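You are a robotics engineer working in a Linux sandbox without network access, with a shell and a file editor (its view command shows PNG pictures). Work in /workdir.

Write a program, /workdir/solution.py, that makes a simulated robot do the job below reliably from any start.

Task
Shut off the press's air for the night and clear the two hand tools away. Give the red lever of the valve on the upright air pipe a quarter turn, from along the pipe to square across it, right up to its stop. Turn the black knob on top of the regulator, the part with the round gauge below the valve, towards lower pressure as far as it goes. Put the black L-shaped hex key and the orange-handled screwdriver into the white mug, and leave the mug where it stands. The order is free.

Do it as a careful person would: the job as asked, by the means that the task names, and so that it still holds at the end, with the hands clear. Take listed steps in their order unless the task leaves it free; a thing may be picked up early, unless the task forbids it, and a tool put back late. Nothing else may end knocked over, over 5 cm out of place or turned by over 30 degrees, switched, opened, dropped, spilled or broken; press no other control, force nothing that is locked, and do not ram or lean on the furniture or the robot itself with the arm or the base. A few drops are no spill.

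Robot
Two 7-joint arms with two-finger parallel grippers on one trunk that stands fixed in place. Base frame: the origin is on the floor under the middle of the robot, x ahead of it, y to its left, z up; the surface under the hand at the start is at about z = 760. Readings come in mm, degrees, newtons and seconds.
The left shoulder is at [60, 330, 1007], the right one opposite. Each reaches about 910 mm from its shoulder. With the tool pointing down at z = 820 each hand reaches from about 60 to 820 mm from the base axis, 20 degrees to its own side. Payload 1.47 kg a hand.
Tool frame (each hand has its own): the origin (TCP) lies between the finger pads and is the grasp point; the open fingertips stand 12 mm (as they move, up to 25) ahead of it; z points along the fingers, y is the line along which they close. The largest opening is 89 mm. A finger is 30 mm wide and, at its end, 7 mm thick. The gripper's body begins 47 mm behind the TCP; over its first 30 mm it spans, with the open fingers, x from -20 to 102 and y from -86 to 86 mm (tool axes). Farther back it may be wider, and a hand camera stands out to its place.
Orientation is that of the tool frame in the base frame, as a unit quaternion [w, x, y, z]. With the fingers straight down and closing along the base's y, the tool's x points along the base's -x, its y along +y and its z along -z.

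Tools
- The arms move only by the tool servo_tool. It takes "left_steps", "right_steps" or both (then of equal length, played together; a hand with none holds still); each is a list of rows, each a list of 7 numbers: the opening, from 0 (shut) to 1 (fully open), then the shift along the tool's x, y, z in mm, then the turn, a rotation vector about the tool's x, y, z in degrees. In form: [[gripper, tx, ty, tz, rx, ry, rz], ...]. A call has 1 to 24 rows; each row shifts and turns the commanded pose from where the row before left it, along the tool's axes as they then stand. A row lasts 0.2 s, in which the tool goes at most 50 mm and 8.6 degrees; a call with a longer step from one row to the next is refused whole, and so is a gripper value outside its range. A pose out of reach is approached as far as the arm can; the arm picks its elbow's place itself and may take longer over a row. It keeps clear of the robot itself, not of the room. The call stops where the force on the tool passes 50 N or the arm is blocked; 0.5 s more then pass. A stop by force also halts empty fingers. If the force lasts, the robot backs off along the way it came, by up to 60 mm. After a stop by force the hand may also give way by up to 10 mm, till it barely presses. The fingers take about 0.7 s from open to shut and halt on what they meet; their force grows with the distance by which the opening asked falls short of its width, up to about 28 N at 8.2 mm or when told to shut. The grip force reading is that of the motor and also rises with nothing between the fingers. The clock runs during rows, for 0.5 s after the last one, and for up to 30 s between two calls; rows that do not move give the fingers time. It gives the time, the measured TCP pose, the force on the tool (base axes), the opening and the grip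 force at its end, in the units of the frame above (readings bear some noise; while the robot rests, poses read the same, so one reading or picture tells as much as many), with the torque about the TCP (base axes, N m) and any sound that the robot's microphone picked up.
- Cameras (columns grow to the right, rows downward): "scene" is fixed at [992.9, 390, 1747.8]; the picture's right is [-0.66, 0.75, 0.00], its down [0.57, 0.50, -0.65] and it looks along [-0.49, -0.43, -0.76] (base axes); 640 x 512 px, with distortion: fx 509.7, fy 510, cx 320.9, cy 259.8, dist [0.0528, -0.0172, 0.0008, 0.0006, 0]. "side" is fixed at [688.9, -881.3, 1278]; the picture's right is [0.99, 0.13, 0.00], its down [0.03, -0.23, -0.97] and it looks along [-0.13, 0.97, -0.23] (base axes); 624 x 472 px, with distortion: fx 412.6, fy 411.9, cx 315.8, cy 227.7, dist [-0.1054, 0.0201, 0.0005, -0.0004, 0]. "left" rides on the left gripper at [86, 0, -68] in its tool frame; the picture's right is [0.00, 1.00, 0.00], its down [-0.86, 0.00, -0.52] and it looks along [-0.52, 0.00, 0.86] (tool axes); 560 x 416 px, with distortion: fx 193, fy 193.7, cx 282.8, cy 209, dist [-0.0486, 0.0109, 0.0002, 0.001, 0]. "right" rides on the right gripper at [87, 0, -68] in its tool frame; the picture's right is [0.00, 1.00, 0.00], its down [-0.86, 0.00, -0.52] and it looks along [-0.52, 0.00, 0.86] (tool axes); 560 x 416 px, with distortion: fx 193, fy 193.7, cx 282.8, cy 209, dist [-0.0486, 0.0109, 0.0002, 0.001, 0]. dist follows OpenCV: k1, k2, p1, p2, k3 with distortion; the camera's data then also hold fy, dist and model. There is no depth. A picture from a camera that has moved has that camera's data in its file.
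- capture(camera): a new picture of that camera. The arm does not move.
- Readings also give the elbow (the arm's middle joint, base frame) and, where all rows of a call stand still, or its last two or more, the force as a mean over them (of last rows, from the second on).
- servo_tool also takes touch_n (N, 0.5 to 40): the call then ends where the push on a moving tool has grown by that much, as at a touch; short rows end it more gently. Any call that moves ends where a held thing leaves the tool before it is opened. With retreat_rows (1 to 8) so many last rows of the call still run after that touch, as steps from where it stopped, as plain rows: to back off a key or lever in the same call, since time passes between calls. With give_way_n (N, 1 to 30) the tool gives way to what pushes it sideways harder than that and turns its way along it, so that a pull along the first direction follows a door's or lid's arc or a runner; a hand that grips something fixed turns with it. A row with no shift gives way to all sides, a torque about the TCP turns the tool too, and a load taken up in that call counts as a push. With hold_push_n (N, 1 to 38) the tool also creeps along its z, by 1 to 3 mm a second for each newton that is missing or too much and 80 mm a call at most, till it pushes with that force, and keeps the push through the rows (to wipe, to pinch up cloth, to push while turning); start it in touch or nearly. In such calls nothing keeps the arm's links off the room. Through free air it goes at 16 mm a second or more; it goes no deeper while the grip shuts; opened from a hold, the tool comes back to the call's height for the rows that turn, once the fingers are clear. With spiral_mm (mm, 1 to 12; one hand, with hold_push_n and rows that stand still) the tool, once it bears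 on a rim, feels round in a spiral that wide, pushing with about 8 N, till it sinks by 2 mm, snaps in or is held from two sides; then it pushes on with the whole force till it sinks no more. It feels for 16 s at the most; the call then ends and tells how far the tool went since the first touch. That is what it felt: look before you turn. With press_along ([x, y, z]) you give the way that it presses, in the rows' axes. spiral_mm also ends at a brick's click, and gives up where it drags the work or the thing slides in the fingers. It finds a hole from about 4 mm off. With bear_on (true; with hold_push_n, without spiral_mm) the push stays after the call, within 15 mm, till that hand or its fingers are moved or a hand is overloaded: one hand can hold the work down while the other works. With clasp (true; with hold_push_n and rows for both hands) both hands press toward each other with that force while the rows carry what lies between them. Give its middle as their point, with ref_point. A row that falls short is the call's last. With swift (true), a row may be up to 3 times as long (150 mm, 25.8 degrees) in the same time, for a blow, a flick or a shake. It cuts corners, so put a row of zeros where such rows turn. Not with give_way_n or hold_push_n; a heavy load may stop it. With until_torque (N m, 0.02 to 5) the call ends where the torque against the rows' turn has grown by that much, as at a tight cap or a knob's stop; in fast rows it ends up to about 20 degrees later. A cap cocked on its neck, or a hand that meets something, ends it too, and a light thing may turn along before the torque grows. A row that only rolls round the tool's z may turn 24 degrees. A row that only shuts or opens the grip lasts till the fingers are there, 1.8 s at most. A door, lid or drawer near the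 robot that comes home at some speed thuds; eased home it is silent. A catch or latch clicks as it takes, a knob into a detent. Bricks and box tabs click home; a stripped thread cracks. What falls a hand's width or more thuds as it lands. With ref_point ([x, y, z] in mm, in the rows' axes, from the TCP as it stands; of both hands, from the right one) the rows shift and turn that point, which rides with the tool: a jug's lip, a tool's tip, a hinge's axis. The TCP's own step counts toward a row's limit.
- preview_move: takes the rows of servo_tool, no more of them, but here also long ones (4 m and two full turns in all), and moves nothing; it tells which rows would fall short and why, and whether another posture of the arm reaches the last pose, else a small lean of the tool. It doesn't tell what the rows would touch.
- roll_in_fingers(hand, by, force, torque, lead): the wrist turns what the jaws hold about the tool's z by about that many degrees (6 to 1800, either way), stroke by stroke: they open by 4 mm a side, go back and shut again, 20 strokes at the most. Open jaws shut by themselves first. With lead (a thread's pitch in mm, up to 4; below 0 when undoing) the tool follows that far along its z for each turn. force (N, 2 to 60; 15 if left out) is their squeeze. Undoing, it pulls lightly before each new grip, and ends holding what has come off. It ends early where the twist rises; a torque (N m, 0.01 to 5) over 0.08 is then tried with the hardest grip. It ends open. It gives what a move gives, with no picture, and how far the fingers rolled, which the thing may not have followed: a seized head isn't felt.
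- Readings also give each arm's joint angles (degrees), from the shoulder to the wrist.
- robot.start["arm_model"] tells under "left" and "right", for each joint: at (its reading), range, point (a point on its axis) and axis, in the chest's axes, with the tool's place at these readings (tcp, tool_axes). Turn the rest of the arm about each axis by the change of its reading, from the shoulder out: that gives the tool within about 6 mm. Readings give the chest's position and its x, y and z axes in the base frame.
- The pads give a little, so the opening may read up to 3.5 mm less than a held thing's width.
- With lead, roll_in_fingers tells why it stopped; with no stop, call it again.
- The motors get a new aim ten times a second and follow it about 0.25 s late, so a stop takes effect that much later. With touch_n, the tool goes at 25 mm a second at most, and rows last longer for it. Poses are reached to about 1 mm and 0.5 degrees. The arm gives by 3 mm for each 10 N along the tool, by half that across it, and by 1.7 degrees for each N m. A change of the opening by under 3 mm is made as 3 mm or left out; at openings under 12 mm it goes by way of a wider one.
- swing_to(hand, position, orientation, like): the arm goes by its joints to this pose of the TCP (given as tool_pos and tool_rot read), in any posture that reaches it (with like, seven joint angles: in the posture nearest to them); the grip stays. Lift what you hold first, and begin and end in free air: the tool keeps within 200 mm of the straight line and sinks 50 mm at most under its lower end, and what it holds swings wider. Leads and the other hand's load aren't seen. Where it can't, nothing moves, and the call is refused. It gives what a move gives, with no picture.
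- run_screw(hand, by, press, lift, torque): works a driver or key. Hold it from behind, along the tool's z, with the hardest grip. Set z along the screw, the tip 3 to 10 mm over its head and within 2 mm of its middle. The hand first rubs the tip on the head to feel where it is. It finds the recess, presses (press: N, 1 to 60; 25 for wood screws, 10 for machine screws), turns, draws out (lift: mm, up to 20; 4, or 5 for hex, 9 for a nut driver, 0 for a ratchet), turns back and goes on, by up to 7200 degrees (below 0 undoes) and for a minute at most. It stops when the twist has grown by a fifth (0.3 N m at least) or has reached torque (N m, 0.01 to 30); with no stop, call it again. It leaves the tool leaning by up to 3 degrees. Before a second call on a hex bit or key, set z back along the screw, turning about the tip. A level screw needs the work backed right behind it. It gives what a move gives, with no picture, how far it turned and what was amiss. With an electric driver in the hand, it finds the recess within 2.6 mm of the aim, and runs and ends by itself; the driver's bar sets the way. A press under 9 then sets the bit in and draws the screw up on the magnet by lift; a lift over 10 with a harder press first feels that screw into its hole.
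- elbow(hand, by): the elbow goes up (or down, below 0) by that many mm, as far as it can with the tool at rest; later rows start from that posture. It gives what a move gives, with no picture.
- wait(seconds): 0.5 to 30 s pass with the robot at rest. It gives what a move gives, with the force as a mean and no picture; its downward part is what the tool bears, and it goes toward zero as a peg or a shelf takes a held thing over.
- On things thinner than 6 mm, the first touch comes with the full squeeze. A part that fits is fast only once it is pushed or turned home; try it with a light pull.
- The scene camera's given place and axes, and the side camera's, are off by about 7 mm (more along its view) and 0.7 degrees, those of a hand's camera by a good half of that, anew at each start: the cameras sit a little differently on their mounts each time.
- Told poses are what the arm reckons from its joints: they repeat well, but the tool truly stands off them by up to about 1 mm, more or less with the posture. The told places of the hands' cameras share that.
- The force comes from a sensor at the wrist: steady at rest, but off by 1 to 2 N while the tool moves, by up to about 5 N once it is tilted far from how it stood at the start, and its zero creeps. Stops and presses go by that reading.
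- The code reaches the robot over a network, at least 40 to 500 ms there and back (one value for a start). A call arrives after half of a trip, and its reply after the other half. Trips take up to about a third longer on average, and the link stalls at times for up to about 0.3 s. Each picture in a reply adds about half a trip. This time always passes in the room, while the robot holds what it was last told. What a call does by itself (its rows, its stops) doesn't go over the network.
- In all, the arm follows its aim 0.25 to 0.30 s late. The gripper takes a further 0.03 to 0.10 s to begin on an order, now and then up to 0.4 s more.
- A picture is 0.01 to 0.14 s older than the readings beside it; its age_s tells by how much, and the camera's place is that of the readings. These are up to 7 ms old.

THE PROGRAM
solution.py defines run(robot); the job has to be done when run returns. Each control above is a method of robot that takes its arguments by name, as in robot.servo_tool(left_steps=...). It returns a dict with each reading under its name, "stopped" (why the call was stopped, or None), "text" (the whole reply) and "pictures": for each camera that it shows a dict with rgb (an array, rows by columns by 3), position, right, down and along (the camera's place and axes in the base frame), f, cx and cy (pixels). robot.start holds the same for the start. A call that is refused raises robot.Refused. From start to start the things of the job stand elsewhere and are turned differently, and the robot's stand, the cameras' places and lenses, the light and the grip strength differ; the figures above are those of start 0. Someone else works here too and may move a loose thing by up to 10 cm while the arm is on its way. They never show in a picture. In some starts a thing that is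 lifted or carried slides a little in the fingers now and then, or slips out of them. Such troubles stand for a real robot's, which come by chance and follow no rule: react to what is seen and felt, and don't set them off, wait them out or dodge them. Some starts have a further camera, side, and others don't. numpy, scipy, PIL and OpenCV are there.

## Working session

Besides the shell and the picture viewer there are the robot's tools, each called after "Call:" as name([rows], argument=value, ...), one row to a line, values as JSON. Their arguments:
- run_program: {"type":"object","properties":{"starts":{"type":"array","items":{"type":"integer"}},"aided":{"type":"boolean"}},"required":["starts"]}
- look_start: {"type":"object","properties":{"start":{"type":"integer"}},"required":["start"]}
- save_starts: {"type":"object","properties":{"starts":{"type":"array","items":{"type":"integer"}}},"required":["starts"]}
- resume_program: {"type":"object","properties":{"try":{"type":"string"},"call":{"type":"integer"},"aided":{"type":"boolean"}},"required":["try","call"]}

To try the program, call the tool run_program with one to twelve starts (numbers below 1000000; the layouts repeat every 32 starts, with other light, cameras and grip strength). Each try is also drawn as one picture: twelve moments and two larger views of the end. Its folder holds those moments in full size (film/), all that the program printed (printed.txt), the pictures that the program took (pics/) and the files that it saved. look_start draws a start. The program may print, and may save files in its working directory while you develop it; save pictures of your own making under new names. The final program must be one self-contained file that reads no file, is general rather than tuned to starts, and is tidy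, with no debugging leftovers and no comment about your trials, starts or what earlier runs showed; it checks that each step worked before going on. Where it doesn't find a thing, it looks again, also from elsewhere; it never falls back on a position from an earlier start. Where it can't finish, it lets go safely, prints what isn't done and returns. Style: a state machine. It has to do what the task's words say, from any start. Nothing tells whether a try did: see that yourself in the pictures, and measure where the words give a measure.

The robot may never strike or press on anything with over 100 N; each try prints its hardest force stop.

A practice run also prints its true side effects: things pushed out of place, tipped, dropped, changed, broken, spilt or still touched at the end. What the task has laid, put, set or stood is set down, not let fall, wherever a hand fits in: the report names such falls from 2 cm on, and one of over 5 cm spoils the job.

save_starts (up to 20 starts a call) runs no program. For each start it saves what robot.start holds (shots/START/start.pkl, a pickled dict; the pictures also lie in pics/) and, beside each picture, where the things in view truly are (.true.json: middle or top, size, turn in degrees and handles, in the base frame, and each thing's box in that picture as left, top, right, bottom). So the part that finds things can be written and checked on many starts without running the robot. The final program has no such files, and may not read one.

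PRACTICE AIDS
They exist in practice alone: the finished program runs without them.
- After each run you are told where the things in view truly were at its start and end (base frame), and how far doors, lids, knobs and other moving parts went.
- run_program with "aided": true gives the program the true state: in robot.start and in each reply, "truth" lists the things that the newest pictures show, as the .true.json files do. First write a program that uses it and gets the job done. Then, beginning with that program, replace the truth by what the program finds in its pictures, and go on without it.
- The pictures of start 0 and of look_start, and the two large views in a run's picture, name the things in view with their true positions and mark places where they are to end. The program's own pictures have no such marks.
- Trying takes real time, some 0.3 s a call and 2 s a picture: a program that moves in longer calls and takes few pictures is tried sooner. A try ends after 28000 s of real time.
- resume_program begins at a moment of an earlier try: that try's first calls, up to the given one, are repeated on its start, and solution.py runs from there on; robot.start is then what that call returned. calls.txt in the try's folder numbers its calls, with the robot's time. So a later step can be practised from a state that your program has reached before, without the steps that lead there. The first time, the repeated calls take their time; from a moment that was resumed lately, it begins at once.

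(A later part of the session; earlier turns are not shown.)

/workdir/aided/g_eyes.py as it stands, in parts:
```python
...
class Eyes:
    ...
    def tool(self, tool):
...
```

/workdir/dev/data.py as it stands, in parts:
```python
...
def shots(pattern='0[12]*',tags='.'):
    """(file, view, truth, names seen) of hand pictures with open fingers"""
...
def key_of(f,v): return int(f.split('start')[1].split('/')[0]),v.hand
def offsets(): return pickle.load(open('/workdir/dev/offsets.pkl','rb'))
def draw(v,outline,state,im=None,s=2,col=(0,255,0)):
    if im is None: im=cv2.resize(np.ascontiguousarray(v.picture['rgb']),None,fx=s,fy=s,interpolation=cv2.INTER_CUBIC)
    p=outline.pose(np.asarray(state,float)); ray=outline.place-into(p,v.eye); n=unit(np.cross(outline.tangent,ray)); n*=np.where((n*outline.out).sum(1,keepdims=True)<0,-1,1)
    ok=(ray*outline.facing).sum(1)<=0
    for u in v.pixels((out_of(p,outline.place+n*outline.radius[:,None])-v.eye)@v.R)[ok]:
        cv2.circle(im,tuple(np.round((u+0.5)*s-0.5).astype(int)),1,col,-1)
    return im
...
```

```bash
cd /workdir && cat src/g_sight.py aided/g_eyes.py aided/h_job.py
```

```text
# ---------------------------------------------------------------- outlines

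# Weights for the logarithms of red, green and blue: how the inside of an edge differs from its outside.
DARK, PALE, GREY = (-1.2, 0, 0), (0, 0, 1.2), (-1.5, 0, 1.5)
RED, BRASS, ORANGE = (1.5, -1.5, 0), (0.8, 0.8, -1.6), (1.5, 0, -1.5)


def edge(first, last, count, colour, out, radius=0.0, facing=(0, 0, 0)):
    """Bits of the outline of a line with that radius: place, tangent, outward side, seen from, colour, radius."""
    first, last = np.array(first, float), np.array(last, float)
    return np.array([[*(first + (last - first) * (k + 0.5) / count), *unit(last - first), *out, *facing, *colour, radius]
                     for k in range(count)])


def bar(first, last, count, colour, radius):
    return np.vstack([edge(a, b, count, colour, (0, 0, 0), radius) for a, b in ((first, last), (last, first))])


def ring(centre, radius, count, colour, side=1, facing=0, frame=np.eye(3)):
    """A circle about the frame's z; with facing, only its near (1) or far (-1) part counts."""
    bits = []
    for yaw in np.arange(count) * 360 / count:
        out, along = frame @ heading(yaw), frame @ heading(yaw + 90)
        place = centre + radius * out
        bits.append(edge(place - along, place + along, 1, colour, side * out, facing=facing * out))
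    return np.vstack(bits)


def mirrored(bits):
    return np.vstack([bits, bits * ((1, -1, 1) * 4 + (1, 1, 1, 1))])


class Outline:
    """The edges of a thing in its own frame, in parts that all have to show."""

    def __init__(self, *parts, seesaw=0.0):
        bits = np.vstack(parts).astype(np.float32)
        self.place, self.tangent, self.out, self.facing, self.colour = (bits[:, k:k + 3] for k in range(0, 15, 3))
        self.radius = bits[:, 15]
        self.parts = np.repeat(np.eye(len(parts), dtype=np.float32), [len(part) for part in parts], axis=0)
        self.seesaw = seesaw      # when it slopes, it rests this far from its origin

    def poses(self, states):
        """The poses for rows of x, y, z, yaw, pitch and roll."""
        points = states[:, :3] + self.seesaw * np.abs(np.sin(np.radians(states[:, 4:5]))) * Z
        return points, Rotation.from_euler("ZYX", states[:, 3:], degrees=True).as_matrix()

    def pose(self, state):
        points, turns = self.poses(state[None])
        return points[0], turns[0]


HAND_OUTLINE = Outline(
    mirrored(edge((14, 44.5, 11.2), (-14, 44.5, 11.2), 7, DARK, Z)),
    mirrored(edge((-15, 44.5, 10), (-15, 44.5, -20), 7, DARK, -X)),
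    mirrored(edge((15, 45.5, 11.2), (15, 49.5, 11.2), 3, DARK, Z)),
    mirrored(edge((15, 51.5, 9), (15, 55, -18), 7, DARK, Y)),
    edge((20, -25, -47), (20, 25, -47), 10, PALE, Z))
KEY_OUTLINE = Outline(
    bar((-46, 0, 0), (-2, 0, 0), 5, DARK, 2.6), bar((-2, 0, 0), (40, 0, 0), 5, DARK, 2.6),
    bar((45, 6, 0), (45, 32, 0), 4, DARK, 2.6),
    np.vstack([edge((-45.5, -1, 0), (-45.5, 1, 0), 2, DARK, -X, 2), edge((44, 31, 0), (46, 31, 0), 2, DARK, Y, 2)]),
    seesaw=KEY_BEND)
DRIVER_OUTLINE = Outline(
    np.vstack([bar((26, 0, 0), (42, 0, 0), 2, DARK, 14), bar((42, 0, 0), (82, 0, 0), 5, DARK, 15.7)]),
    np.vstack([edge((21, -7, 11), (21, 7, 11), 4, GREY, -X), edge((84, -10, 13), (84, 10, 13), 4, GREY, X)]),
    bar((-8, 0, 0), (-98, 0, 0), 9, GREY, 3))
MUG_OUTLINE = Outline(
    ring(MUG_RIM * Z, MUG_OUTER, 40, PALE, facing=-1),
    ring(MUG_RIM * Z, MUG_INNER - 0.5, 20, np.multiply(PALE, 2), side=-1))
HANDLE_OUTLINE = Outline(np.vstack([bar((48, 0, 838), (72, 0, 832), 6, PALE, 7)]))
LEVER_OUTLINE = Outline(
    mirrored(edge((0, 5.5, SLEEVE[0] + 3), (0, 5.5, SLEEVE[1] - 3), 9, RED, Y, 3.5)),
    np.vstack([edge((0, -6, SLEEVE[0] + 3), (0, 6, SLEEVE[0] + 3), 3, RED, -Z, 3),
               edge((0, -6, SLEEVE[1] - 3), (0, 6, SLEEVE[1] - 3), 3, RED, Z, 3)]))
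NEEDLE_OUTLINE = Outline(bar((-1, 0, 3), (-1, 0, 18), 8, (0.8, -2, 0), 0.8))


def fitting_outline(lever):
    """The lever at that angle, the valve's body, the dial and the knob."""
    R, sleeve = turn(-X, lever), LEVER_OUTLINE
    return Outline(
        np.column_stack([sleeve.place @ R.T + PIVOT, sleeve.tangent @ R.T, sleeve.out @ R.T, sleeve.facing,
                         sleeve.colour, sleeve.radius]),
        bar((0, 0, 1094), (0, 0, 1118), 4, BRASS, 17.5),
        ring(DIAL, DIAL_RADIUS, 20, PALE, frame=axes(X, Z)),
        np.vstack([bar(KNOB + 4 * Z, KNOB + 26 * Z, 4, DARK, KNOB_RADIUS),
                   ring(KNOB, KNOB_RADIUS, 12, DARK, facing=1)]))


# ---------------------------------------------------------------- matching outlines to pictures

# What an open hand hides from its own camera, in the tool's frame; this is the left half.
OWN_HAND = np.array([(20, 0, -45), (20, 33, -45), (-17, 48, -32), (-17, 42, -25), (-17, 42, 14), (17, 42, 14),
                     (17, 54, 14), (17, 60, -22), (17, 76, -32), (17, 100, -62), (30, 110, -95), (50, 0, -95)], float)


class View:
    """A picture and its camera; a hand's camera comes with the tool's pose."""

    def __init__(self, picture, hand=None, tool=None):
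        self.hand, self.tool, self.picture = hand, tool, picture
        self.told = np.array(picture["position"], float)
        self.eye = self.told
        self.R = np.array([picture["right"], picture["down"], picture["along"]], float).T
        rgb = cv2.GaussianBlur(np.asarray(picture["rgb"], np.float32), (0, 0), 0.6)
        self.image = np.dstack([np.log(rgb + 10), np.ones(rgb.shape[:2], np.float32)])

    def mount(self, offset):
        """Take the camera as standing this far from its told place in the tool's frame, and blank out the hand."""
        self.eye = self.told + self.tool[1] @ offset
        corners = np.vstack([OWN_HAND, OWN_HAND[::-1] * (1, -1, 1)])
        border = np.vstack([chain(a, b, 6) for a, b in zip(corners, corners[1:])])
        pixels = self.pixels((out_of(self.tool, border) - self.eye) @ self.R)
        clear = np.ones(self.image.shape[:2], np.float32)
        cv2.fillPoly(clear, [np.round(pixels).astype(np.int32)], 0)
        self.image[..., 3] = clear

    def pixels(self, seen):
        """Pixels of points in the camera's frame."""
        k1, k2, p1, p2, k3 = self.picture.get("dist", (0,) * 5)
        depth = np.maximum(seen[..., 2], 1e-3)
        x, y = np.clip(seen[..., 0] / depth, -3, 3), np.clip(seen[..., 1] / depth, -3, 3)
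        square = x * x + y * y
        scale = 1 + square * (k1 + square * (k2 + square * k3))
        u = x * scale + 2 * p1 * x * y + p2 * (square + 2 * x * x)
        v = y * scale + p1 * (square + 2 * y * y) + 2 * p2 * x * y
        focal = self.picture["f"]
        return np.stack([focal * u + self.picture["cx"], self.picture.get("fy", focal) * v + self.picture["cy"]], -1)

    def colours(self, seen):
        """The logarithms of the colours at a table of points in the camera's frame, and whether each shows."""
        found = cv2.remap(self.image, self.pixels(seen).astype(np.float32), None, cv2.INTER_LINEAR)
        return found[..., :3], (found[..., 3] > 0.99) & (seen[..., 2] > 20)

    def colours_at(self, points):
        return self.colours((points - self.eye) @ self.R)

    def contrast(self, outline, states, slack):
        """For each state and bit of the outline: how well the edge shows, and whether it is in sight."""
        points, turns = outline.poses(states)
        to_camera = (turns.transpose(0, 2, 1) @ self.R).astype(np.float32)
        ray = outline.place - ((self.eye - points)[:, None] @ turns).astype(np.float32)
        normal = np.cross(outline.tangent, ray)
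        normal /= np.sqrt((normal ** 2).sum(-1, keepdims=True)) + 1e-6
        normal *= np.where((normal * outline.out).sum(-1, keepdims=True) < 0, np.float32(-1), np.float32(1))
        seen, normal = ray @ to_camera, normal @ to_camera
        step = np.float32(slack / self.picture["f"]) * np.abs(seen[..., 2])
        inward = np.where(outline.radius > 0, np.maximum(outline.radius - step, 0), -step)
        inside, shown_in = self.colours(seen + inward[..., None] * normal)
        outside, shown_out = self.colours(seen + (outline.radius + step)[..., None] * normal)
        shown = shown_in & shown_out & ((ray * outline.facing).sum(-1) <= 0)
        return np.tanh(((inside - outside) * outline.colour).sum(-1)) * shown, shown


def match(views, outline, states, slack=1.5, strict=0.0):
    """How well an outline shows in each state, from 0 to 1; strict gives the worst part that much weight."""
    scores = []
    for first in range(0, len(states), 4000):
        contrast, shown = map(sum, zip(*(view.contrast(outline, states[first:first + 4000], slack) for view in views)))
        counts = np.maximum(shown.astype(np.float32) @ outline.parts, 0.5 * outline.parts.sum(0))
        parts = contrast @ outline.parts / counts
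        scores.append((1 - strict) * parts.mean(1) + strict * parts.min(1))
    return np.concatenate(scores)


def refine(views, outline, state, spread, rounds=7):
    """The best state near this one, by ever closer random trials; also how well it matches."""
    rng = np.random.default_rng(0)
    for shrink in 0.6 ** np.arange(rounds):
        trials = np.vstack([state, state + rng.normal(size=(220, 6)) * spread * shrink])
        scores = match(views, outline, trials, 1.5 + 1.5 * shrink)
        state = trials[np.argsort(-scores)[:1 if shrink > 0.5 else 6]].mean(0)
    return state, match(views, outline, state[None], 2, 0.5)[0]


def search(view, outline, states, spread, keep=5):
    """The best of many rough states once they are refined, and how well it matches."""
    found = []
    scores = match([view], outline, states, 3, 0.3) if len(states) else []
    while len(found) < keep and np.max(scores, initial=0) > 0.08:
        best = states[np.argmax(scores)]
        found.append(refine([view], outline, best, spread, 5))
        apart = np.abs(states - best)
        scores = np.where((apart[:, :2].max(1) < 14) & (np.abs(wrap(apart[:, 3:])).max(1) < 25), 0, scores)
    return max(found, key=lambda pair: pair[1], default=(None, 0.0))


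def camera_offset(views):
    """How far a hand's camera stands from its told place, going by the outline of the open fingers."""
    blank = [View(dict(view.picture, position=into(view.tool, view.told), right=view.R[:, 0] @ view.tool[1],
                       down=view.R[:, 1] @ view.tool[1], along=view.R[:, 2] @ view.tool[1])) for view in views]
    shifts = np.array([(*shift, 0, 0, 0) for shift in itertools.product(np.arange(-9, 9.1, 1.5), repeat=3)])
    best = shifts[match(blank, HAND_OUTLINE, shifts, 4).argmax()]
    state, score = refine(blank, HAND_OUTLINE, best, (1, 1, 1, 0, 0, 0))
    return -state[:3], score
# ---------------------------------------------------------------- aided eyes (development only)
import pickle

class Eyes:
    def __init__(self, robot, body, world):
        self.robot, self.body, self.world = robot, body, world
        self.T = {t['name']: t for t in robot.start['truth']}
        self.n = 0

    def shot(self, camera, tag):
        r = self.robot.capture(camera=camera)
        for t in r['truth']:
            self.T[t['name']] = t
        self.n += 1
        rd = {k: v for k, v in self.body.reading.items() if k not in ('pictures', 'text', 'truth')}
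        pickle.dump((r['pictures'][camera], rd, dict(self.T), [t['name'] for t in r['truth']]), open(f'{self.n:02d}_{tag}.pkl', 'wb'))
        return r

    def fitting(self):
        v = self.T['red air valve']; ax = -unit(v['axis']); p = np.array(v['pivot']) + 29 * ax
        return standing(p[0], p[1], bearing(ax))

    def mug(self):
        m = self.T['mug']
        return standing(*(np.array(m['centre']) - 18.5 * heading(m['yaw']))[:2], m['yaw'])

    def tool(self, tool):
        if tool is KEY:
            k = self.T['hex key']; off = np.array(k['centre']) - k['handles'][0]; side = heading(k['yaw'] + 90)
            fl = off @ side < 0; c = np.array(k['centre']) - 15.3 * side * (-1 if fl else 1)
            sl = np.degrees(np.arcsin(np.clip((k['foot_top_z'][1] - k['foot_top_z'][0] - 5) / 95, 0, 1)))
            if sl < 6: return lying(KEY, c[0], c[1], k['yaw'], fl)
            c = c - 45 * (1 - np.cos(np.radians(sl))) * heading(k['yaw'])
            return tilted(lying(KEY, c[0], c[1], k['yaw'], fl), sl)
        d = self.T['cross screwdriver']
        return lying(DRIVER, d['centre'][0], d['centre'][1], d['yaw'] + 180)

    def truth(self, tool):
        return self.T['hex key' if tool is KEY else 'cross screwdriver']

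class Job:
    def __init__(self, robot):
        self.world = World()
        self.planner = Planner(robot.start, self.world)
        self.body = Body(robot, self.planner)
        self.eyes = Eyes(robot, self.body, self.world); self.seen = {}

    def log(self, hand, *a):
        r = self.body.reading
        for t in r.get('truth', []):
            if t['name'] in ('hex key', 'cross screwdriver', 'mug') and np.abs(np.array(t['centre']) - self.seen.get(t['name'], np.zeros(3))).max() > 2:
                self.seen[t['name']] = np.array(t['centre']); print('      moved', t['name'], t['centre'], t['yaw'], t['tilt'])
        print(f"t={r['time_s']:.0f}", *a, '|', hand, r[hand + '_tool_pos'], 'F', r[hand + '_ft_force'], 'T', r[hand + '_torque'], 'w', r[hand + '_width'], r[hand + '_finger_force'], (r['stopped'] or '')[:70], r.get('sound', ''))

    def look(self, target, distances, downs, yaws, tag):
        route = self.body.best_route(look_work(target, distances, downs, yaws))
        if route is None:
            print('no look', tag); return
        self.body.begin(route, WIDEST)
        self.eyes.shot(route.hand, tag)
        return route.hand

    def survey(self):
        w = self.world
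        w.fitting = self.eyes.fitting(); w.mug = self.eyes.mug()
        for tool in (KEY, DRIVER): w.on_bench[tool.name] = self.eyes.tool(tool)
        yaw = bearing(w.fitting[1][:, 0])
        for x, y in ((-430, -130), (-240, -230), (-240, 0)):
            self.look(out_of(w.fitting, (x, y, BENCH)), (370, 330), (90, 80), yaw + np.arange(-30, 31, 15), 'survey')

    def valve(self):
        w, b = self.world, self.body
        yaw = bearing(w.fitting[1][:, 0])
        self.look(out_of(w.fitting, (-20, -45, 1020)), (300, 260), (22, 30), yaw + np.arange(-20, 21, 10), 'fitting')
        route = b.best_route(lever_work(w.fitting, 0)); hand = route.hand
        b.begin(route, WIDEST); self.eyes.shot(hand, 'lever0'); b.grip(hand, 0)
        route = b.route_from_here(hand, lever_work(w.fitting, 0))
        poses, push = route.option.poses, route.option.detail
        b.go(hand, poses[0], backed(poses[1], 25))
        b.follow(hand, [poses[1]], touch_n=5); self.log(hand, 'beside', push.radius)
        def angle():
            return min(np.arange(0, 105, 0.5), key=lambda a: np.linalg.norm(push.pose(a)[0][0] - b.pose(hand)[0]))
        a, lag = 0.0, np.zeros(3)
        for k in range(30):
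            goal = a + (12 if 8 < a < 76 else 5.5)
            lever = lever_pose(w.fitting, goal)
            st = b.follow(hand, [shifted(push.pose(goal)[0], lever[1] @ lag)], 25)
            before, a = a, angle()
            lag = (b.aim[hand][0] - b.pose(hand)[0]) @ lever[1]
            self.log(hand, 'arc', goal, a, lag.round(1))
            if st or a > 100 or (a > 80 and a - before < 1.5): break
        eased = shifted(b.pose(hand), -7 * lever[1][:, 1])
        b.go(hand, eased); b.go(hand, backed(eased, 90)); w.lever = 90
        b.grip(hand, WIDEST); self.eyes.shot(hand, 'lever1'); print('LEVER', self.eyes.T['red air valve']['now'])

    def knob(self):
        w, b = self.world, self.body
        route = b.best_route(knob_work(w.fitting)); hand = route.hand
        b.begin(route, WIDEST); self.eyes.shot(hand, 'knob0'); b.grip(hand, KNOB_OPENING)
        route = b.route_from_here(hand, knob_work(w.fitting))
        poses, (stroke, ahead) = route.option.poses, route.option.detail
        b.go(hand, poses[0], backed(poses[1], 45))
        b.follow(hand, [poses[1]], touch_n=5); self.log(hand, 'round knob', stroke, ahead)
        stops = total = 0
        while stops < 2 and total < 420:
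            b.grip(hand, 0); self.log(hand, 'gripped')
            R0 = b.pose(hand)[1]; n = int(np.ceil(stroke / 3))
            b.aim[hand] = poses[3]
            st = b.servo(hand, [[0, 0, 0, *(Z @ poses[1][1] * stroke / n)]] * n, ref_point=[0, 0, ahead], until_torque=0.3)
            went = np.degrees(rotvec(b.pose(hand)[1] @ R0.T)[2]); total += went
            self.log(hand, 'stroke', round(went))
            stops = stops + 1 if st else 0
            if st:
                b.servo(hand, [[0, 0, 0, *(Z @ poses[1][1] * 3)]] * 2, ref_point=[0, 0, ahead]); b.aim[hand] = b.pose(hand); self.log(hand, 'nudge')
            b.grip(hand, KNOB_OPENING)
            b.go(hand, *(poses[2:0:-1] if went > stroke / 2 else poses[1:2]))
        b.go(hand, poses[0]); b.grip(hand, WIDEST); self.eyes.shot(hand, 'knob1'); print('KNOB', self.eyes.T['pressure knob']['now'])

    def sync(self):
        w = self.world
        for t in self.body.reading.get('truth', []): self.eyes.T[t['name']] = t
        w.mug = self.eyes.mug()
        for tool in (KEY, DRIVER):
            if tool.name not in w.in_mug: w.on_bench[tool.name] = self.eyes.tool(tool)

    def approach(self, route, tag):
        self.body.begin(route, WIDEST); self.eyes.shot(route.hand, tag); self.sync()
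        return route.hand

    def slide(self, hand, part, poses, tag):
        b = self.body
        self.take(hand, part, poses)
        up = (b.pose(hand)[0][2] - poses[1][0][2]) * Z
        st = b.width(hand) < 2 or b.follow(hand, [shifted(p, up) for p in poses[2:-1]], 14); self.log(hand, tag)
        b.grip(hand, KEY.release if part is KEY else part.opening); self.log(hand, 'released')
        b.go(hand, backed(b.pose(hand), 70) if st else poses[-1]); b.grip(hand, WIDEST)
        self.eyes.shot(hand, tag + '1'); self.sync()

    def fetch(self, tool):
        w, b = self.world, self.body
        for lift in (1, 45):
            work = lambda hand: fetch_work(tool, w, self.planner.arms[hand].shoulder, lift)
            route = b.best_route(work)
            if route: break
        else: return False
        hand = self.approach(route, 'fetch0' + tool.name[:3])
        route = b.route_from_here(hand, work(hand))
        if route is None: raise Setback('no fetch from here')
        self.slide(hand, tool if tool is KEY else SHAFT, route.option.poses, 'fetch' + tool.name[:3])
        return True

    def prop(self):
        w, b = self.world, self.body
        pose = w.on_bench[KEY.name]
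        for lift in (1, 24):
            ls = list(leanings(w.on_bench[DRIVER.name], pose[1][2, 2] < 0))
            rs = [(i, b.best_route(prop_work(w, l, lift))) for i, l in enumerate(ls)]
            for i, r in sorted([x for x in rs if x[1]], key=lambda x: x[1].cost):
                w.on_bench[KEY.name] = ls[i]
                ok = b.best_route(pick_work(RAISED_KEY, ls[i], w)); w.on_bench[KEY.name] = pose
                if ok:
                    hand = self.approach(r, 'prop0'); pose = w.on_bench[KEY.name]
                    l = list(leanings(w.on_bench[DRIVER.name], pose[1][2, 2] < 0))[i]
                    route = b.route_from_here(hand, prop_work(w, l, lift))
                    if route is None: raise Setback('no prop from here')
                    self.slide(hand, KEY, route.option.poses, 'prop')
                    got = w.on_bench[KEY.name]
                    print('PROP', lift, (got[0] - l[0]).round(1), slope(got).round(1), slope(l).round(1), wrap(bearing(got[1][:, 0]) - bearing(l[1][:, 0])).round(1))
                    return True
        return False

    def take(self, hand, tool, poses):
        b = self.body
        b.grip(hand, tool.opening)
        b.go(hand, poses[0], backed(poses[1], 12 if tool is KEY else 28))
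        if not tool.tip_clearance:
            b.follow(hand, [poses[1], shifted(poses[1], -4 * Z)], 3, touch_n=4)
            b.follow(hand, [shifted(b.aim[hand], -4.5 * Z)], 4); self.log(hand, 'pressed', (b.pose(hand)[0] - poses[1][0]).round(1))
        else:
            b.follow(hand, [poses[1]], touch_n=4); self.log(hand, 'down', (b.pose(hand)[0] - poses[1][0]).round(1))
        b.grip(hand, 0); self.log(hand, 'shut')

    def inhand(self, hand, tool, held, tag):
        self.eyes.shot(hand, tag + tool.name[:3])
        t = self.eyes.truth(tool); P = self.body.pose(hand)
        print('   inhand', tag, into(P, t['centre']).round(1), 'want', out_of(held, (0, 15.3, 0) if tool is KEY else (0, 0, 0)).round(1), 'handle', into(P, t['handles'][0]).round(1), t.get('tilt'))

    def pinchable(self):
        pose = self.world.on_bench[KEY.name]
        gs = [pinch(KEY, out_of(pose, 21 * X), pose[1][:, 0], 0, camera_behind=b) for b in (True, False)]
        return self.body.best_route(Work([Option([backed(g, 70), g]) for g in gs], taking_legs(KEY)[:2], 1))

    def put(self, tool):
        w, b = self.world, self.body
        self.sync(); part = tool
        if tool is KEY:
            if slope(w.on_bench[KEY.name]) < 6:
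                if not self.pinchable(): self.fetch(KEY) or self.fetch(DRIVER)
                else: self.prop() or self.fetch(DRIVER) or self.fetch(KEY)
                return False
            part = RAISED_KEY
        route = b.best_route(pick_work(part, w.on_bench[tool.name], w))
        if route is None:
            self.fetch(tool); return False
        hand = self.approach(route, 'pick' + tool.name[:3])
        route = b.route_from_here(hand, pick_work(part, w.on_bench[tool.name], w))
        if route is None: raise Setback('no pick from here')
        poses, held = route.option.poses, route.option.detail
        self.take(hand, part, poses)
        st = b.follow(hand, [poses[2]], 20); self.log(hand, 'lifted'); self.inhand(hand, tool, held, 'lifted')
        if st or b.width(hand) < 1: b.grip(hand, WIDEST); raise Setback('lost')
        st = b.follow(hand, [poses[3]], 25); self.log(hand, 'over'); self.inhand(hand, tool, held, 'over')
        if st or b.width(hand) < 1: b.grip(hand, WIDEST); raise Setback('lost')
        w.mug = self.eyes.mug(); del w.on_bench[tool.name]
        route = b.route_from_here(hand, place_work(part, held, w))
        poses = route.option.poses
        b.go(hand, poses[0])
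        b.follow(hand, [poses[1]], touch_n=3); self.log(hand, 'inside', (b.pose(hand)[0] - poses[1][0]).round(1)); self.inhand(hand, tool, held, 'inside')
        b.grip(hand, tool.release); self.log(hand, 'released')
        b.go(hand, poses[2], pace=20); h = heading(bearing(poses[1][1][:, 2])); w.in_mug[tool.name] = (4 * h, 33 * h + 88 * Z)
        self.look(w.mug[0] + MUG_RIM * Z, (260, 300), (90, 80), np.arange(-90, 91, 15), 'mug' + tool.name[:3])
        t = self.eyes.truth(tool); print('PUT', t['centre'], t['tilt'], t['foot_top_z'], 'off', (np.array(t['centre']) - w.mug[0])[:2].round(), 'h', h.round(2), 'mug moved', (self.eyes.mug()[0] - w.mug[0]).round(1))
        return True


def run(robot):
    job = Job(robot)
    job.survey()
    for tool in (KEY, DRIVER):
        for k in range(12):
            try:
                if job.put(tool): break
            except Setback as s:
                print('SETBACK', s); job.eyes.shot('scene', 'setback')
    for hand in HANDS: job.body.park(hand)
    print(' ' * 3000)
```

```bash
cd /workdir && cat dev/data.py dev/cal.py dev/lay.py dev/mont.py dev/p2.py; sed -n 1,60p dev/d0.py; ls runs | tr '\n' ' '; ls runs/013_0 runs/020_2 2>/dev/null | head -80
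```

```text
from lay import *
import re,os
def shots(pattern='0[12]*',tags='.'):
    """(file, view, truth, names seen) of hand pictures with open fingers"""
    for f in sorted(glob.glob(f'/workdir/runs/{pattern}/*.pkl')):
        if not re.search(tags,f.split('/')[-1]): continue
        x=pickle.load(open(f,'rb'))
        if len(x)!=4 or x[0]['rgb'].shape!=(416,560,3): continue
        c,rd,T,seen=x
        h=min(HANDS,key=lambda h:np.linalg.norm(np.array(rd[h+'_tool_pos'])-c['position']))
        if rd[h+'_width']<87: continue
        w,x,y,z=rd[h+'_tool_rot']
        yield f[14:-4],View(c,h,(np.array(rd[h+'_tool_pos']),Rotation.from_quat([x,y,z,w]).as_matrix())),T,seen
def key_of(f,v): return int(f.split('start')[1].split('/')[0]),v.hand
def offsets(): return pickle.load(open('/workdir/dev/offsets.pkl','rb'))
def draw(v,outline,state,im=None,s=2,col=(0,255,0)):
    if im is None: im=cv2.resize(np.ascontiguousarray(v.picture['rgb']),None,fx=s,fy=s,interpolation=cv2.INTER_CUBIC)
    p=outline.pose(np.asarray(state,float)); ray=outline.place-into(p,v.eye); n=unit(np.cross(outline.tangent,ray)); n*=np.where((n*outline.out).sum(1,keepdims=True)<0,-1,1)
    ok=(ray*outline.facing).sum(1)<=0
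    for u in v.pixels((out_of(p,outline.place+n*outline.radius[:,None])-v.eye)@v.R)[ok]:
        cv2.circle(im,tuple(np.round((u+0.5)*s-0.5).astype(int)),1,col,-1)
    return im
np.set_printoptions(precision=2,suppress=True,linewidth=200)
from data import *
import collections
G=collections.defaultdict(list)
for f,v,T,seen in shots():
    G[key_of(f,v)].append(v)
out={};sc=[]
t=time.time()
for k,vs in sorted(G.items()):
    pick=vs[::max(1,len(vs)//6)][:6]
    o,s=camera_offset(pick); out[k]=o
    singles=np.array([camera_offset([v])[0] for v in pick])
    print(k,len(vs),o,round(s,2),'single dev',np.abs(singles-o).max(1))
O=np.array(list(out.values())); print(O.mean(0),O.std(0),time.time()-t)
pickle.dump(out,open('/workdir/dev/offsets.pkl','wb'))
import sys,glob,json,pickle,time
src=''.join(open(f).read() for f in sorted(glob.glob('/workdir/src/*.py')))
exec(compile(src,'solution','exec'),globals())
def layout(i):
    s=pickle.load(open(f'/workdir/shots/{i}/start.pkl','rb')); T={}
    for f in glob.glob(f'/workdir/shots/{i}/pics/*.true.json'):
        for t in json.load(open(f))['things']: T[t['name']]=t
    return s,true_world(T)
def true_world(T):
    w=World()
    v=T['red air valve']; ax=-unit(v['axis']); p=np.array(v['pivot'])+29*ax
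    w.fitting=standing(p[0],p[1],bearing(ax))
    m=T['mug']; w.mug=standing(*(np.array(m['centre'])-18.5*heading(m['yaw']))[:2],m['yaw'])
    k=T['hex key']; c=np.array(k['centre'])-15.3*heading(k['yaw']+90); w.on_bench[KEY.name]=lying(KEY,c[0],c[1],k['yaw'])
    d=T['cross screwdriver']; w.on_bench[DRIVER.name]=lying(DRIVER,d['centre'][0],d['centre'][1],d['yaw']+180)
    return w
import sys,pickle,glob,cv2,numpy as np
out=sys.argv[1]; cols=int(sys.argv[2]); ims=[]
for pat in sys.argv[3:]:
    for f in sorted(glob.glob('/workdir/runs/'+pat+'.pkl')):
        im=pickle.load(open(f,'rb'))[0]['rgb']; im=cv2.resize(np.ascontiguousarray(im),(560,416)); cv2.putText(im,f[14:-4],(3,12),0,0.45,(255,255,0)); ims.append(im)
while len(ims)%cols: ims.append(ims[0]*0)
cv2.imwrite(f'/workdir/v/{out}.png',np.vstack([np.hstack(ims[i:i+cols]) for i in range(0,len(ims),cols)])[...,::-1])
from lay import *
for i in range(32):
    s,w=layout(i); P=Planner(s,w); line=f'{i:2d}'
    for f in (lambda: lever_work(w.fitting,0), lambda: knob_work(w.fitting)):
        t=time.time(); wk=f()
        rs=[P.plan(h,wk,P.arms[h].parked,P.arms[h].parked) for h in HANDS]
        line+=' | '+' '.join('  - ' if r is None else f'{r.cost:4.1f} '+str(getattr(r.option.detail,'radius',r.option.detail)) for r in rs)+f' {time.time()-t:.0f}s'
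        w.lever=90
    print(line,flush=True)
import numpy as np, pickle, time
from scipy.spatial.transform import Rotation as Rot
def unit(v):
    v=np.asarray(v,float); return v/np.linalg.norm(v)
def rot(axis,deg): return Rot.from_rotvec(unit(axis)*np.radians(deg)).as_matrix()
def q2R(q): return Rot.from_quat([q[1],q[2],q[3],q[0]]).as_matrix()
def R2q(R):
    x,y,z,w=Rot.from_matrix(R).as_quat(); return [float(w),float(x),float(y),float(z)]
def frame(z,x):
    z=unit(z); x=np.asarray(x,float); x=unit(x-z*(x@z)); return np.column_stack([x,np.cross(z,x),z])
class B:
    def __init__(s,robot):
        s.r=robot; s.last=robot.start; s.g={h:robot.start[h+'_width']/89 for h in('left','right')}; s.log=[]
    def pose(s,h): return np.array(s.last[h+'_tool_pos']),q2R(s.last[h+'_tool_rot'])
    def rows(s,h,p,R,g,mm=40,deg=8,frm=None):
        p0,R0=frm or s.pose(h)
        rv=Rot.from_matrix(R0.T@R).as_rotvec()
        n=int(max(1,np.ceil(np.linalg.norm(p-p0)/mm),np.ceil(np.degrees(np.linalg.norm(rv))/deg)))
        out=[];Rk=R0
        for i in range(n):
            out.append([float(g),*map(float,Rk.T@(p-p0)/n),*map(float,np.degrees(rv)/n)])
            Rk=Rk@Rot.from_rotvec(rv/n).as_matrix()
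        return out
    def go(s,h,p,R=None,g=None,mm=40,deg=8,**kw):
        p=np.array(p,float)
        if R is None: R=s.pose(h)[1]
        if g is not None: s.g[h]=g
        rows=s.rows(h,p,R,min(1,s.g[h]),mm,deg)
        for i in range(0,len(rows),24):
            t=time.time()
            s.last=s.r.servo_tool(**{h+'_steps':rows[i:i+24]},**kw)
            s.show(h,'go')
            if s.last['stopped']: break
        return s.last
    def show(s,h,tag=''):
        l=s.last
        print(tag,h,'t',l['time_s'],l[h+'_tool_pos'],'q',l[h+'_joint angles'],'F',l[h+'_ft_force'],'T',l[h+'_torque'],'w',l[h+'_width'],l[h+'_finger_force'],l['stopped'],list(l.get('pictures',{})))
    def cap(s,c,name):
        r=s.r.capture(camera=c)
        pickle.dump((r['pictures'][c],{k:v for k,v in s.last.items() if k!='pictures'}),open(name+'.pkl','wb'))
        return r
class Arm:
    def __init__(s,start,h):
        m=start['arm_model'][h]
        C=np.array(start['chest axes']).T; c=np.array(start['chest position'])
        s.at=np.array(m['at']); s.lim=np.array(m['range'])
        s.pt=np.array(m['point'])@C.T+c; s.ax=np.array([unit(a) for a in m['axis']])@C.T
        s.tcp=C@np.array(m['tcp'])+c; s.R=C@np.array(m['tool_axes']).T
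    def fk(s,q):
        R=np.eye(3);t=np.zeros(3);P=[];A=[]
        for i in range(7):
            P.append(R@s.pt[i]+t);A.append(R@s.ax[i])
            Ri=rot(s.ax[i],q[i]-s.at[i]); t=R@(s.pt[i]-Ri@s.pt[i])+t; R=R@Ri
        return R@s.tcp+t,R@s.R,np.array(P),np.array(A)
    def ik(s,p,R,q):
        q=np.array(q,float)
        for it in range(200):
            p0,R0,P,A=s.fk(q)
            e=np.r_[(p-p0)/200,Rot.from_matrix(R@R0.T).as_rotvec()]
            if np.linalg.norm(e)<1e-4: return q
003_start0 004_start0 005_start0 006_start0 007_start11 007_start25 008_start1 009_start1 010_start1 011_start1 012_start1 012_start11 012_start17 012_start2 012_start23 012_start25 013_start10 013_start11 013_start18 013_start2 013_start25 013_start26 013_start27 013_start28 013_start30 013_start6 014_start1 014_start10 014_start26 014_start27 015_start10 015_start27 015_start6 016_start1 016_start6 017_start0 017_start10 017_start18 017_start26 017_start27 017_start6 018_start12 018_start16 018_start18 018_start2 018_start20 018_start21 018_start25 018_start28 018_start3 018_start30 019_start10 019_start18 019_start2 019_start21 019_start24 019_start25 019_start26 019_start27 020_start10 020_start18 020_start2 020_start21 020_start25 020_start26 020_start27 020_start28 
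```

```bash
cd /workdir/dev && export OMP_NUM_THREADS=1 && ls ../runs/013_start2 ../runs/020_start2 && python3 mont.py m1 3 '013_start2/0[1-9]*'
```

```text
../runs/013_start2:
01_survey.pkl
02_survey.pkl
03_survey.pkl
04_fitting.pkl
05_lever0.pkl
06_lever1.pkl
07_knob0.pkl
08_knob1.pkl
09_fetch0hex.pkl
10_fetch1hex.pkl
11_scenepickhex.pkl
12_pickhex.pkl
13_liftedhex.pkl
14_setback.pkl
15_scenepickhex.pkl
16_pickhex.pkl
17_liftedhex.pkl
18_overhex.pkl
19_sceneoverhex.pkl
20_insidehex.pkl
21_mughex.pkl
22_scenepickscr.pkl
23_pickscr.pkl
24_liftedscr.pkl
25_overscr.pkl
26_sceneoverscr.pkl
27_insidescr.pkl
28_mugscr.pkl
calls.txt
film
film.png
pics
printed.txt
solution.py

../runs/020_start2:
01_survey.pkl
02_survey.pkl
03_survey.pkl
04_fetch0hex.pkl
05_fetchhex1.pkl
06_prop0.pkl
07_prop1.pkl
08_prop0.pkl
09_prop1.pkl
10_prop0.pkl
11_prop1.pkl
12_prop0.pkl
13_prop1.pkl
14_pickhex.pkl
15_liftedhex.pkl
16_overhex.pkl
17_insidehex.pkl
18_mughex.pkl
19_pickscr.pkl
20_liftedscr.pkl
21_overscr.pkl
22_insidescr.pkl
23_mugscr.pkl
calls.txt
film
film.png
pics
printed.txt
solution.py
```

View /workdir/v/m1.png

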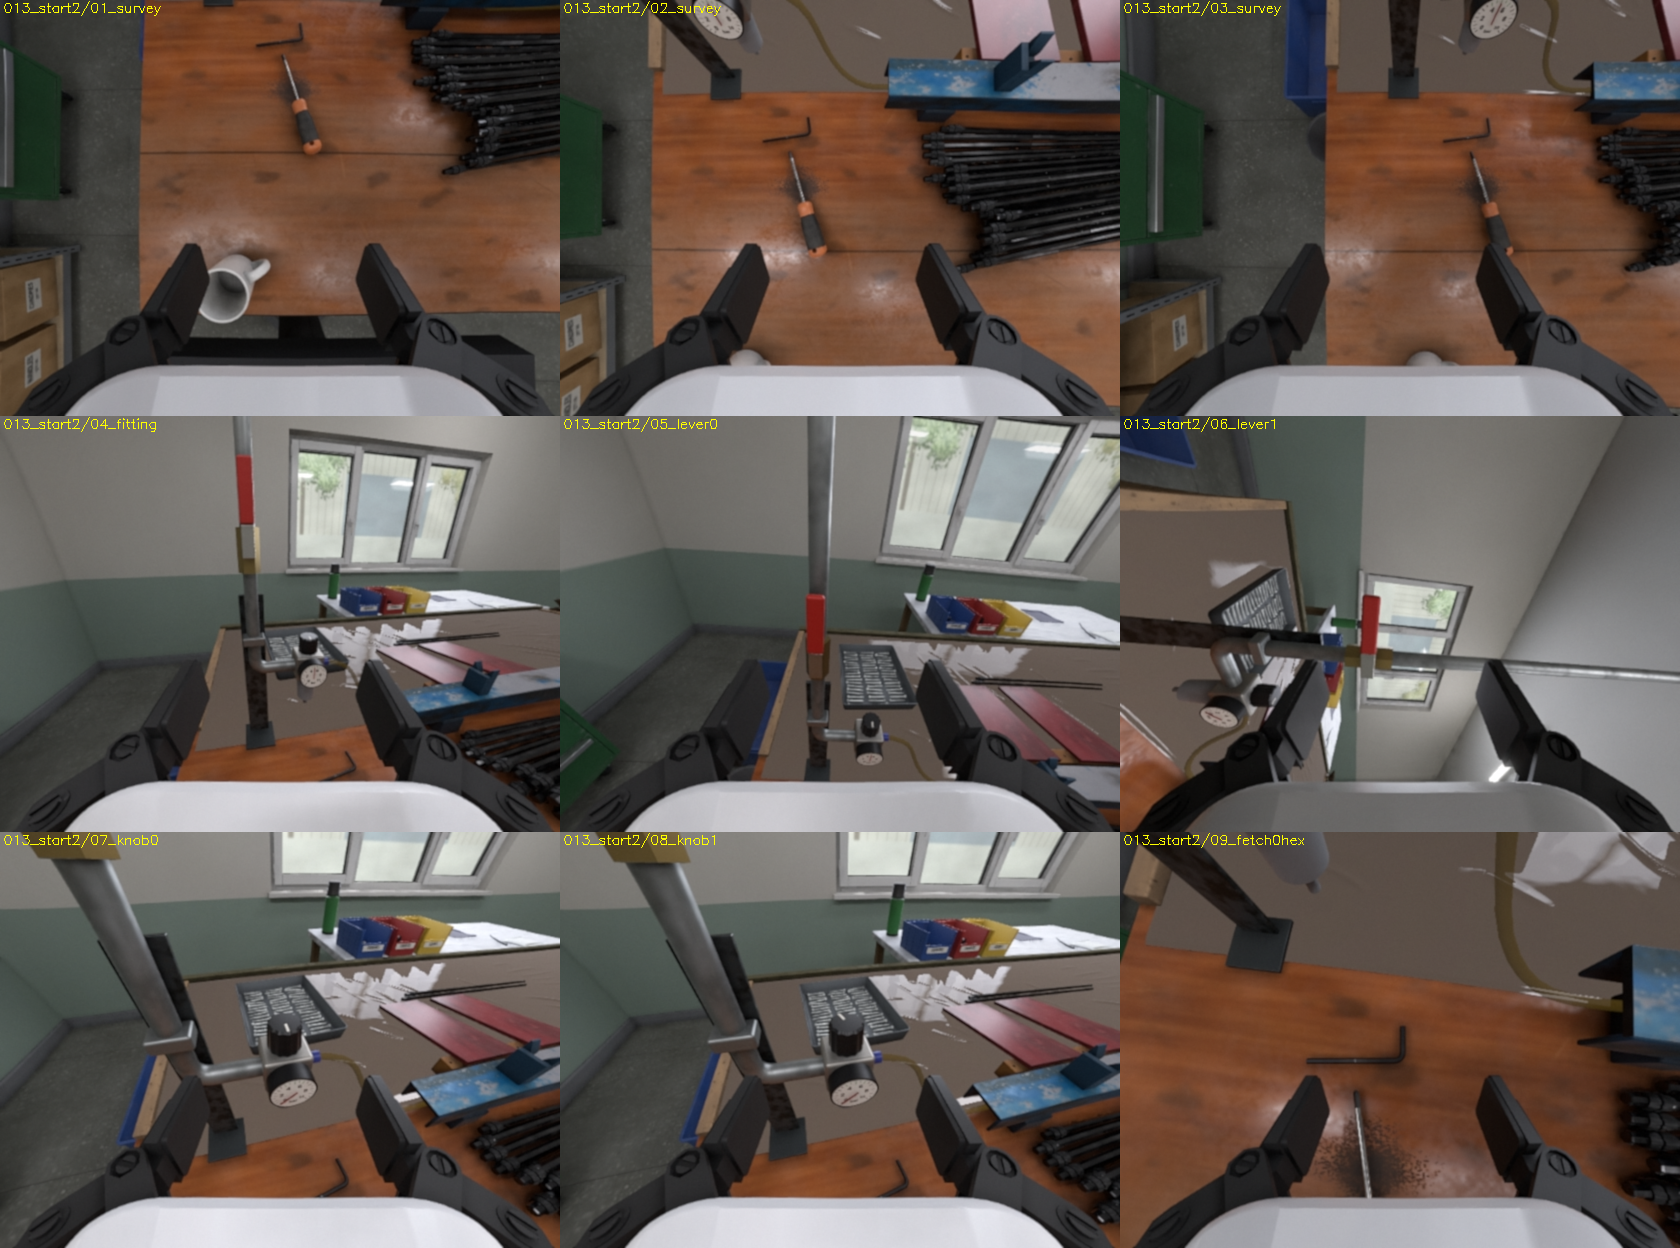

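```bash
cd /workdir/dev && export OMP_NUM_THREADS=1 && cat > t.py <<'E'
from data import *
import collections
G=collections.defaultdict(list)
for f,v,T,seen in shots(): G[key_of(f,v)].append(v)
O=offsets()
print({k:len(v) for k,v in G.items()})
ims=[]
for k in [(2,'left'),(2,'right'),(26,'left'),(27,'right')]:
    if k not in G: continue
    vs=G[k]; A=np.array([v.picture['rgb'] for v in vs],float); m=(255*(A.mean(0)/255)**0.6).astype(np.uint8)
    v=vs[0]; v.picture=dict(v.picture,rgb=m); v.eye=v.told+v.tool[1]@O[k]
    st=np.r_[v.tool[0],Rotation.from_matrix(v.tool[1]).as_euler('ZYX',degrees=True)]
    im=draw(v,HAND_OUTLINE,st,s=3)
    ims.append(im[660:])
cv2.imwrite('/workdir/v/h.png',np.vstack(ims[:3])[...,::-1])
E
python3 t.py
```

```text
{(1, 'right'): 8, (1, 'left'): 4, (11, 'left'): 31, (11, 'right'): 7, (17, 'left'): 15, (2, 'left'): 63, (2, 'right'): 12, (23, 'right'): 10, (23, 'left'): 4, (25, 'right'): 70, (25, 'left'): 8, (10, 'right'): 9, (10, 'left'): 35, (18, 'right'): 51, (18, 'left'): 12, (26, 'left'): 47, (26, 'right'): 5, (27, 'right'): 32, (27, 'left'): 8, (28, 'left'): 30, (28, 'right'): 8, (30, 'left'): 20, (30, 'right'): 4, (6, 'right'): 24, (6, 'left'): 2, (0, 'right'): 7, (0, 'left'): 2, (12, 'left'): 8, (12, 'right'): 3, (16, 'left'): 7, (16, 'right'): 6, (20, 'left'): 11, (20, 'right'): 2, (21, 'right'): 22, (21, 'left'): 14, (3, 'right'): 11, (3, 'left'): 2, (24, 'left'): 7, (24, 'right'): 2}
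```

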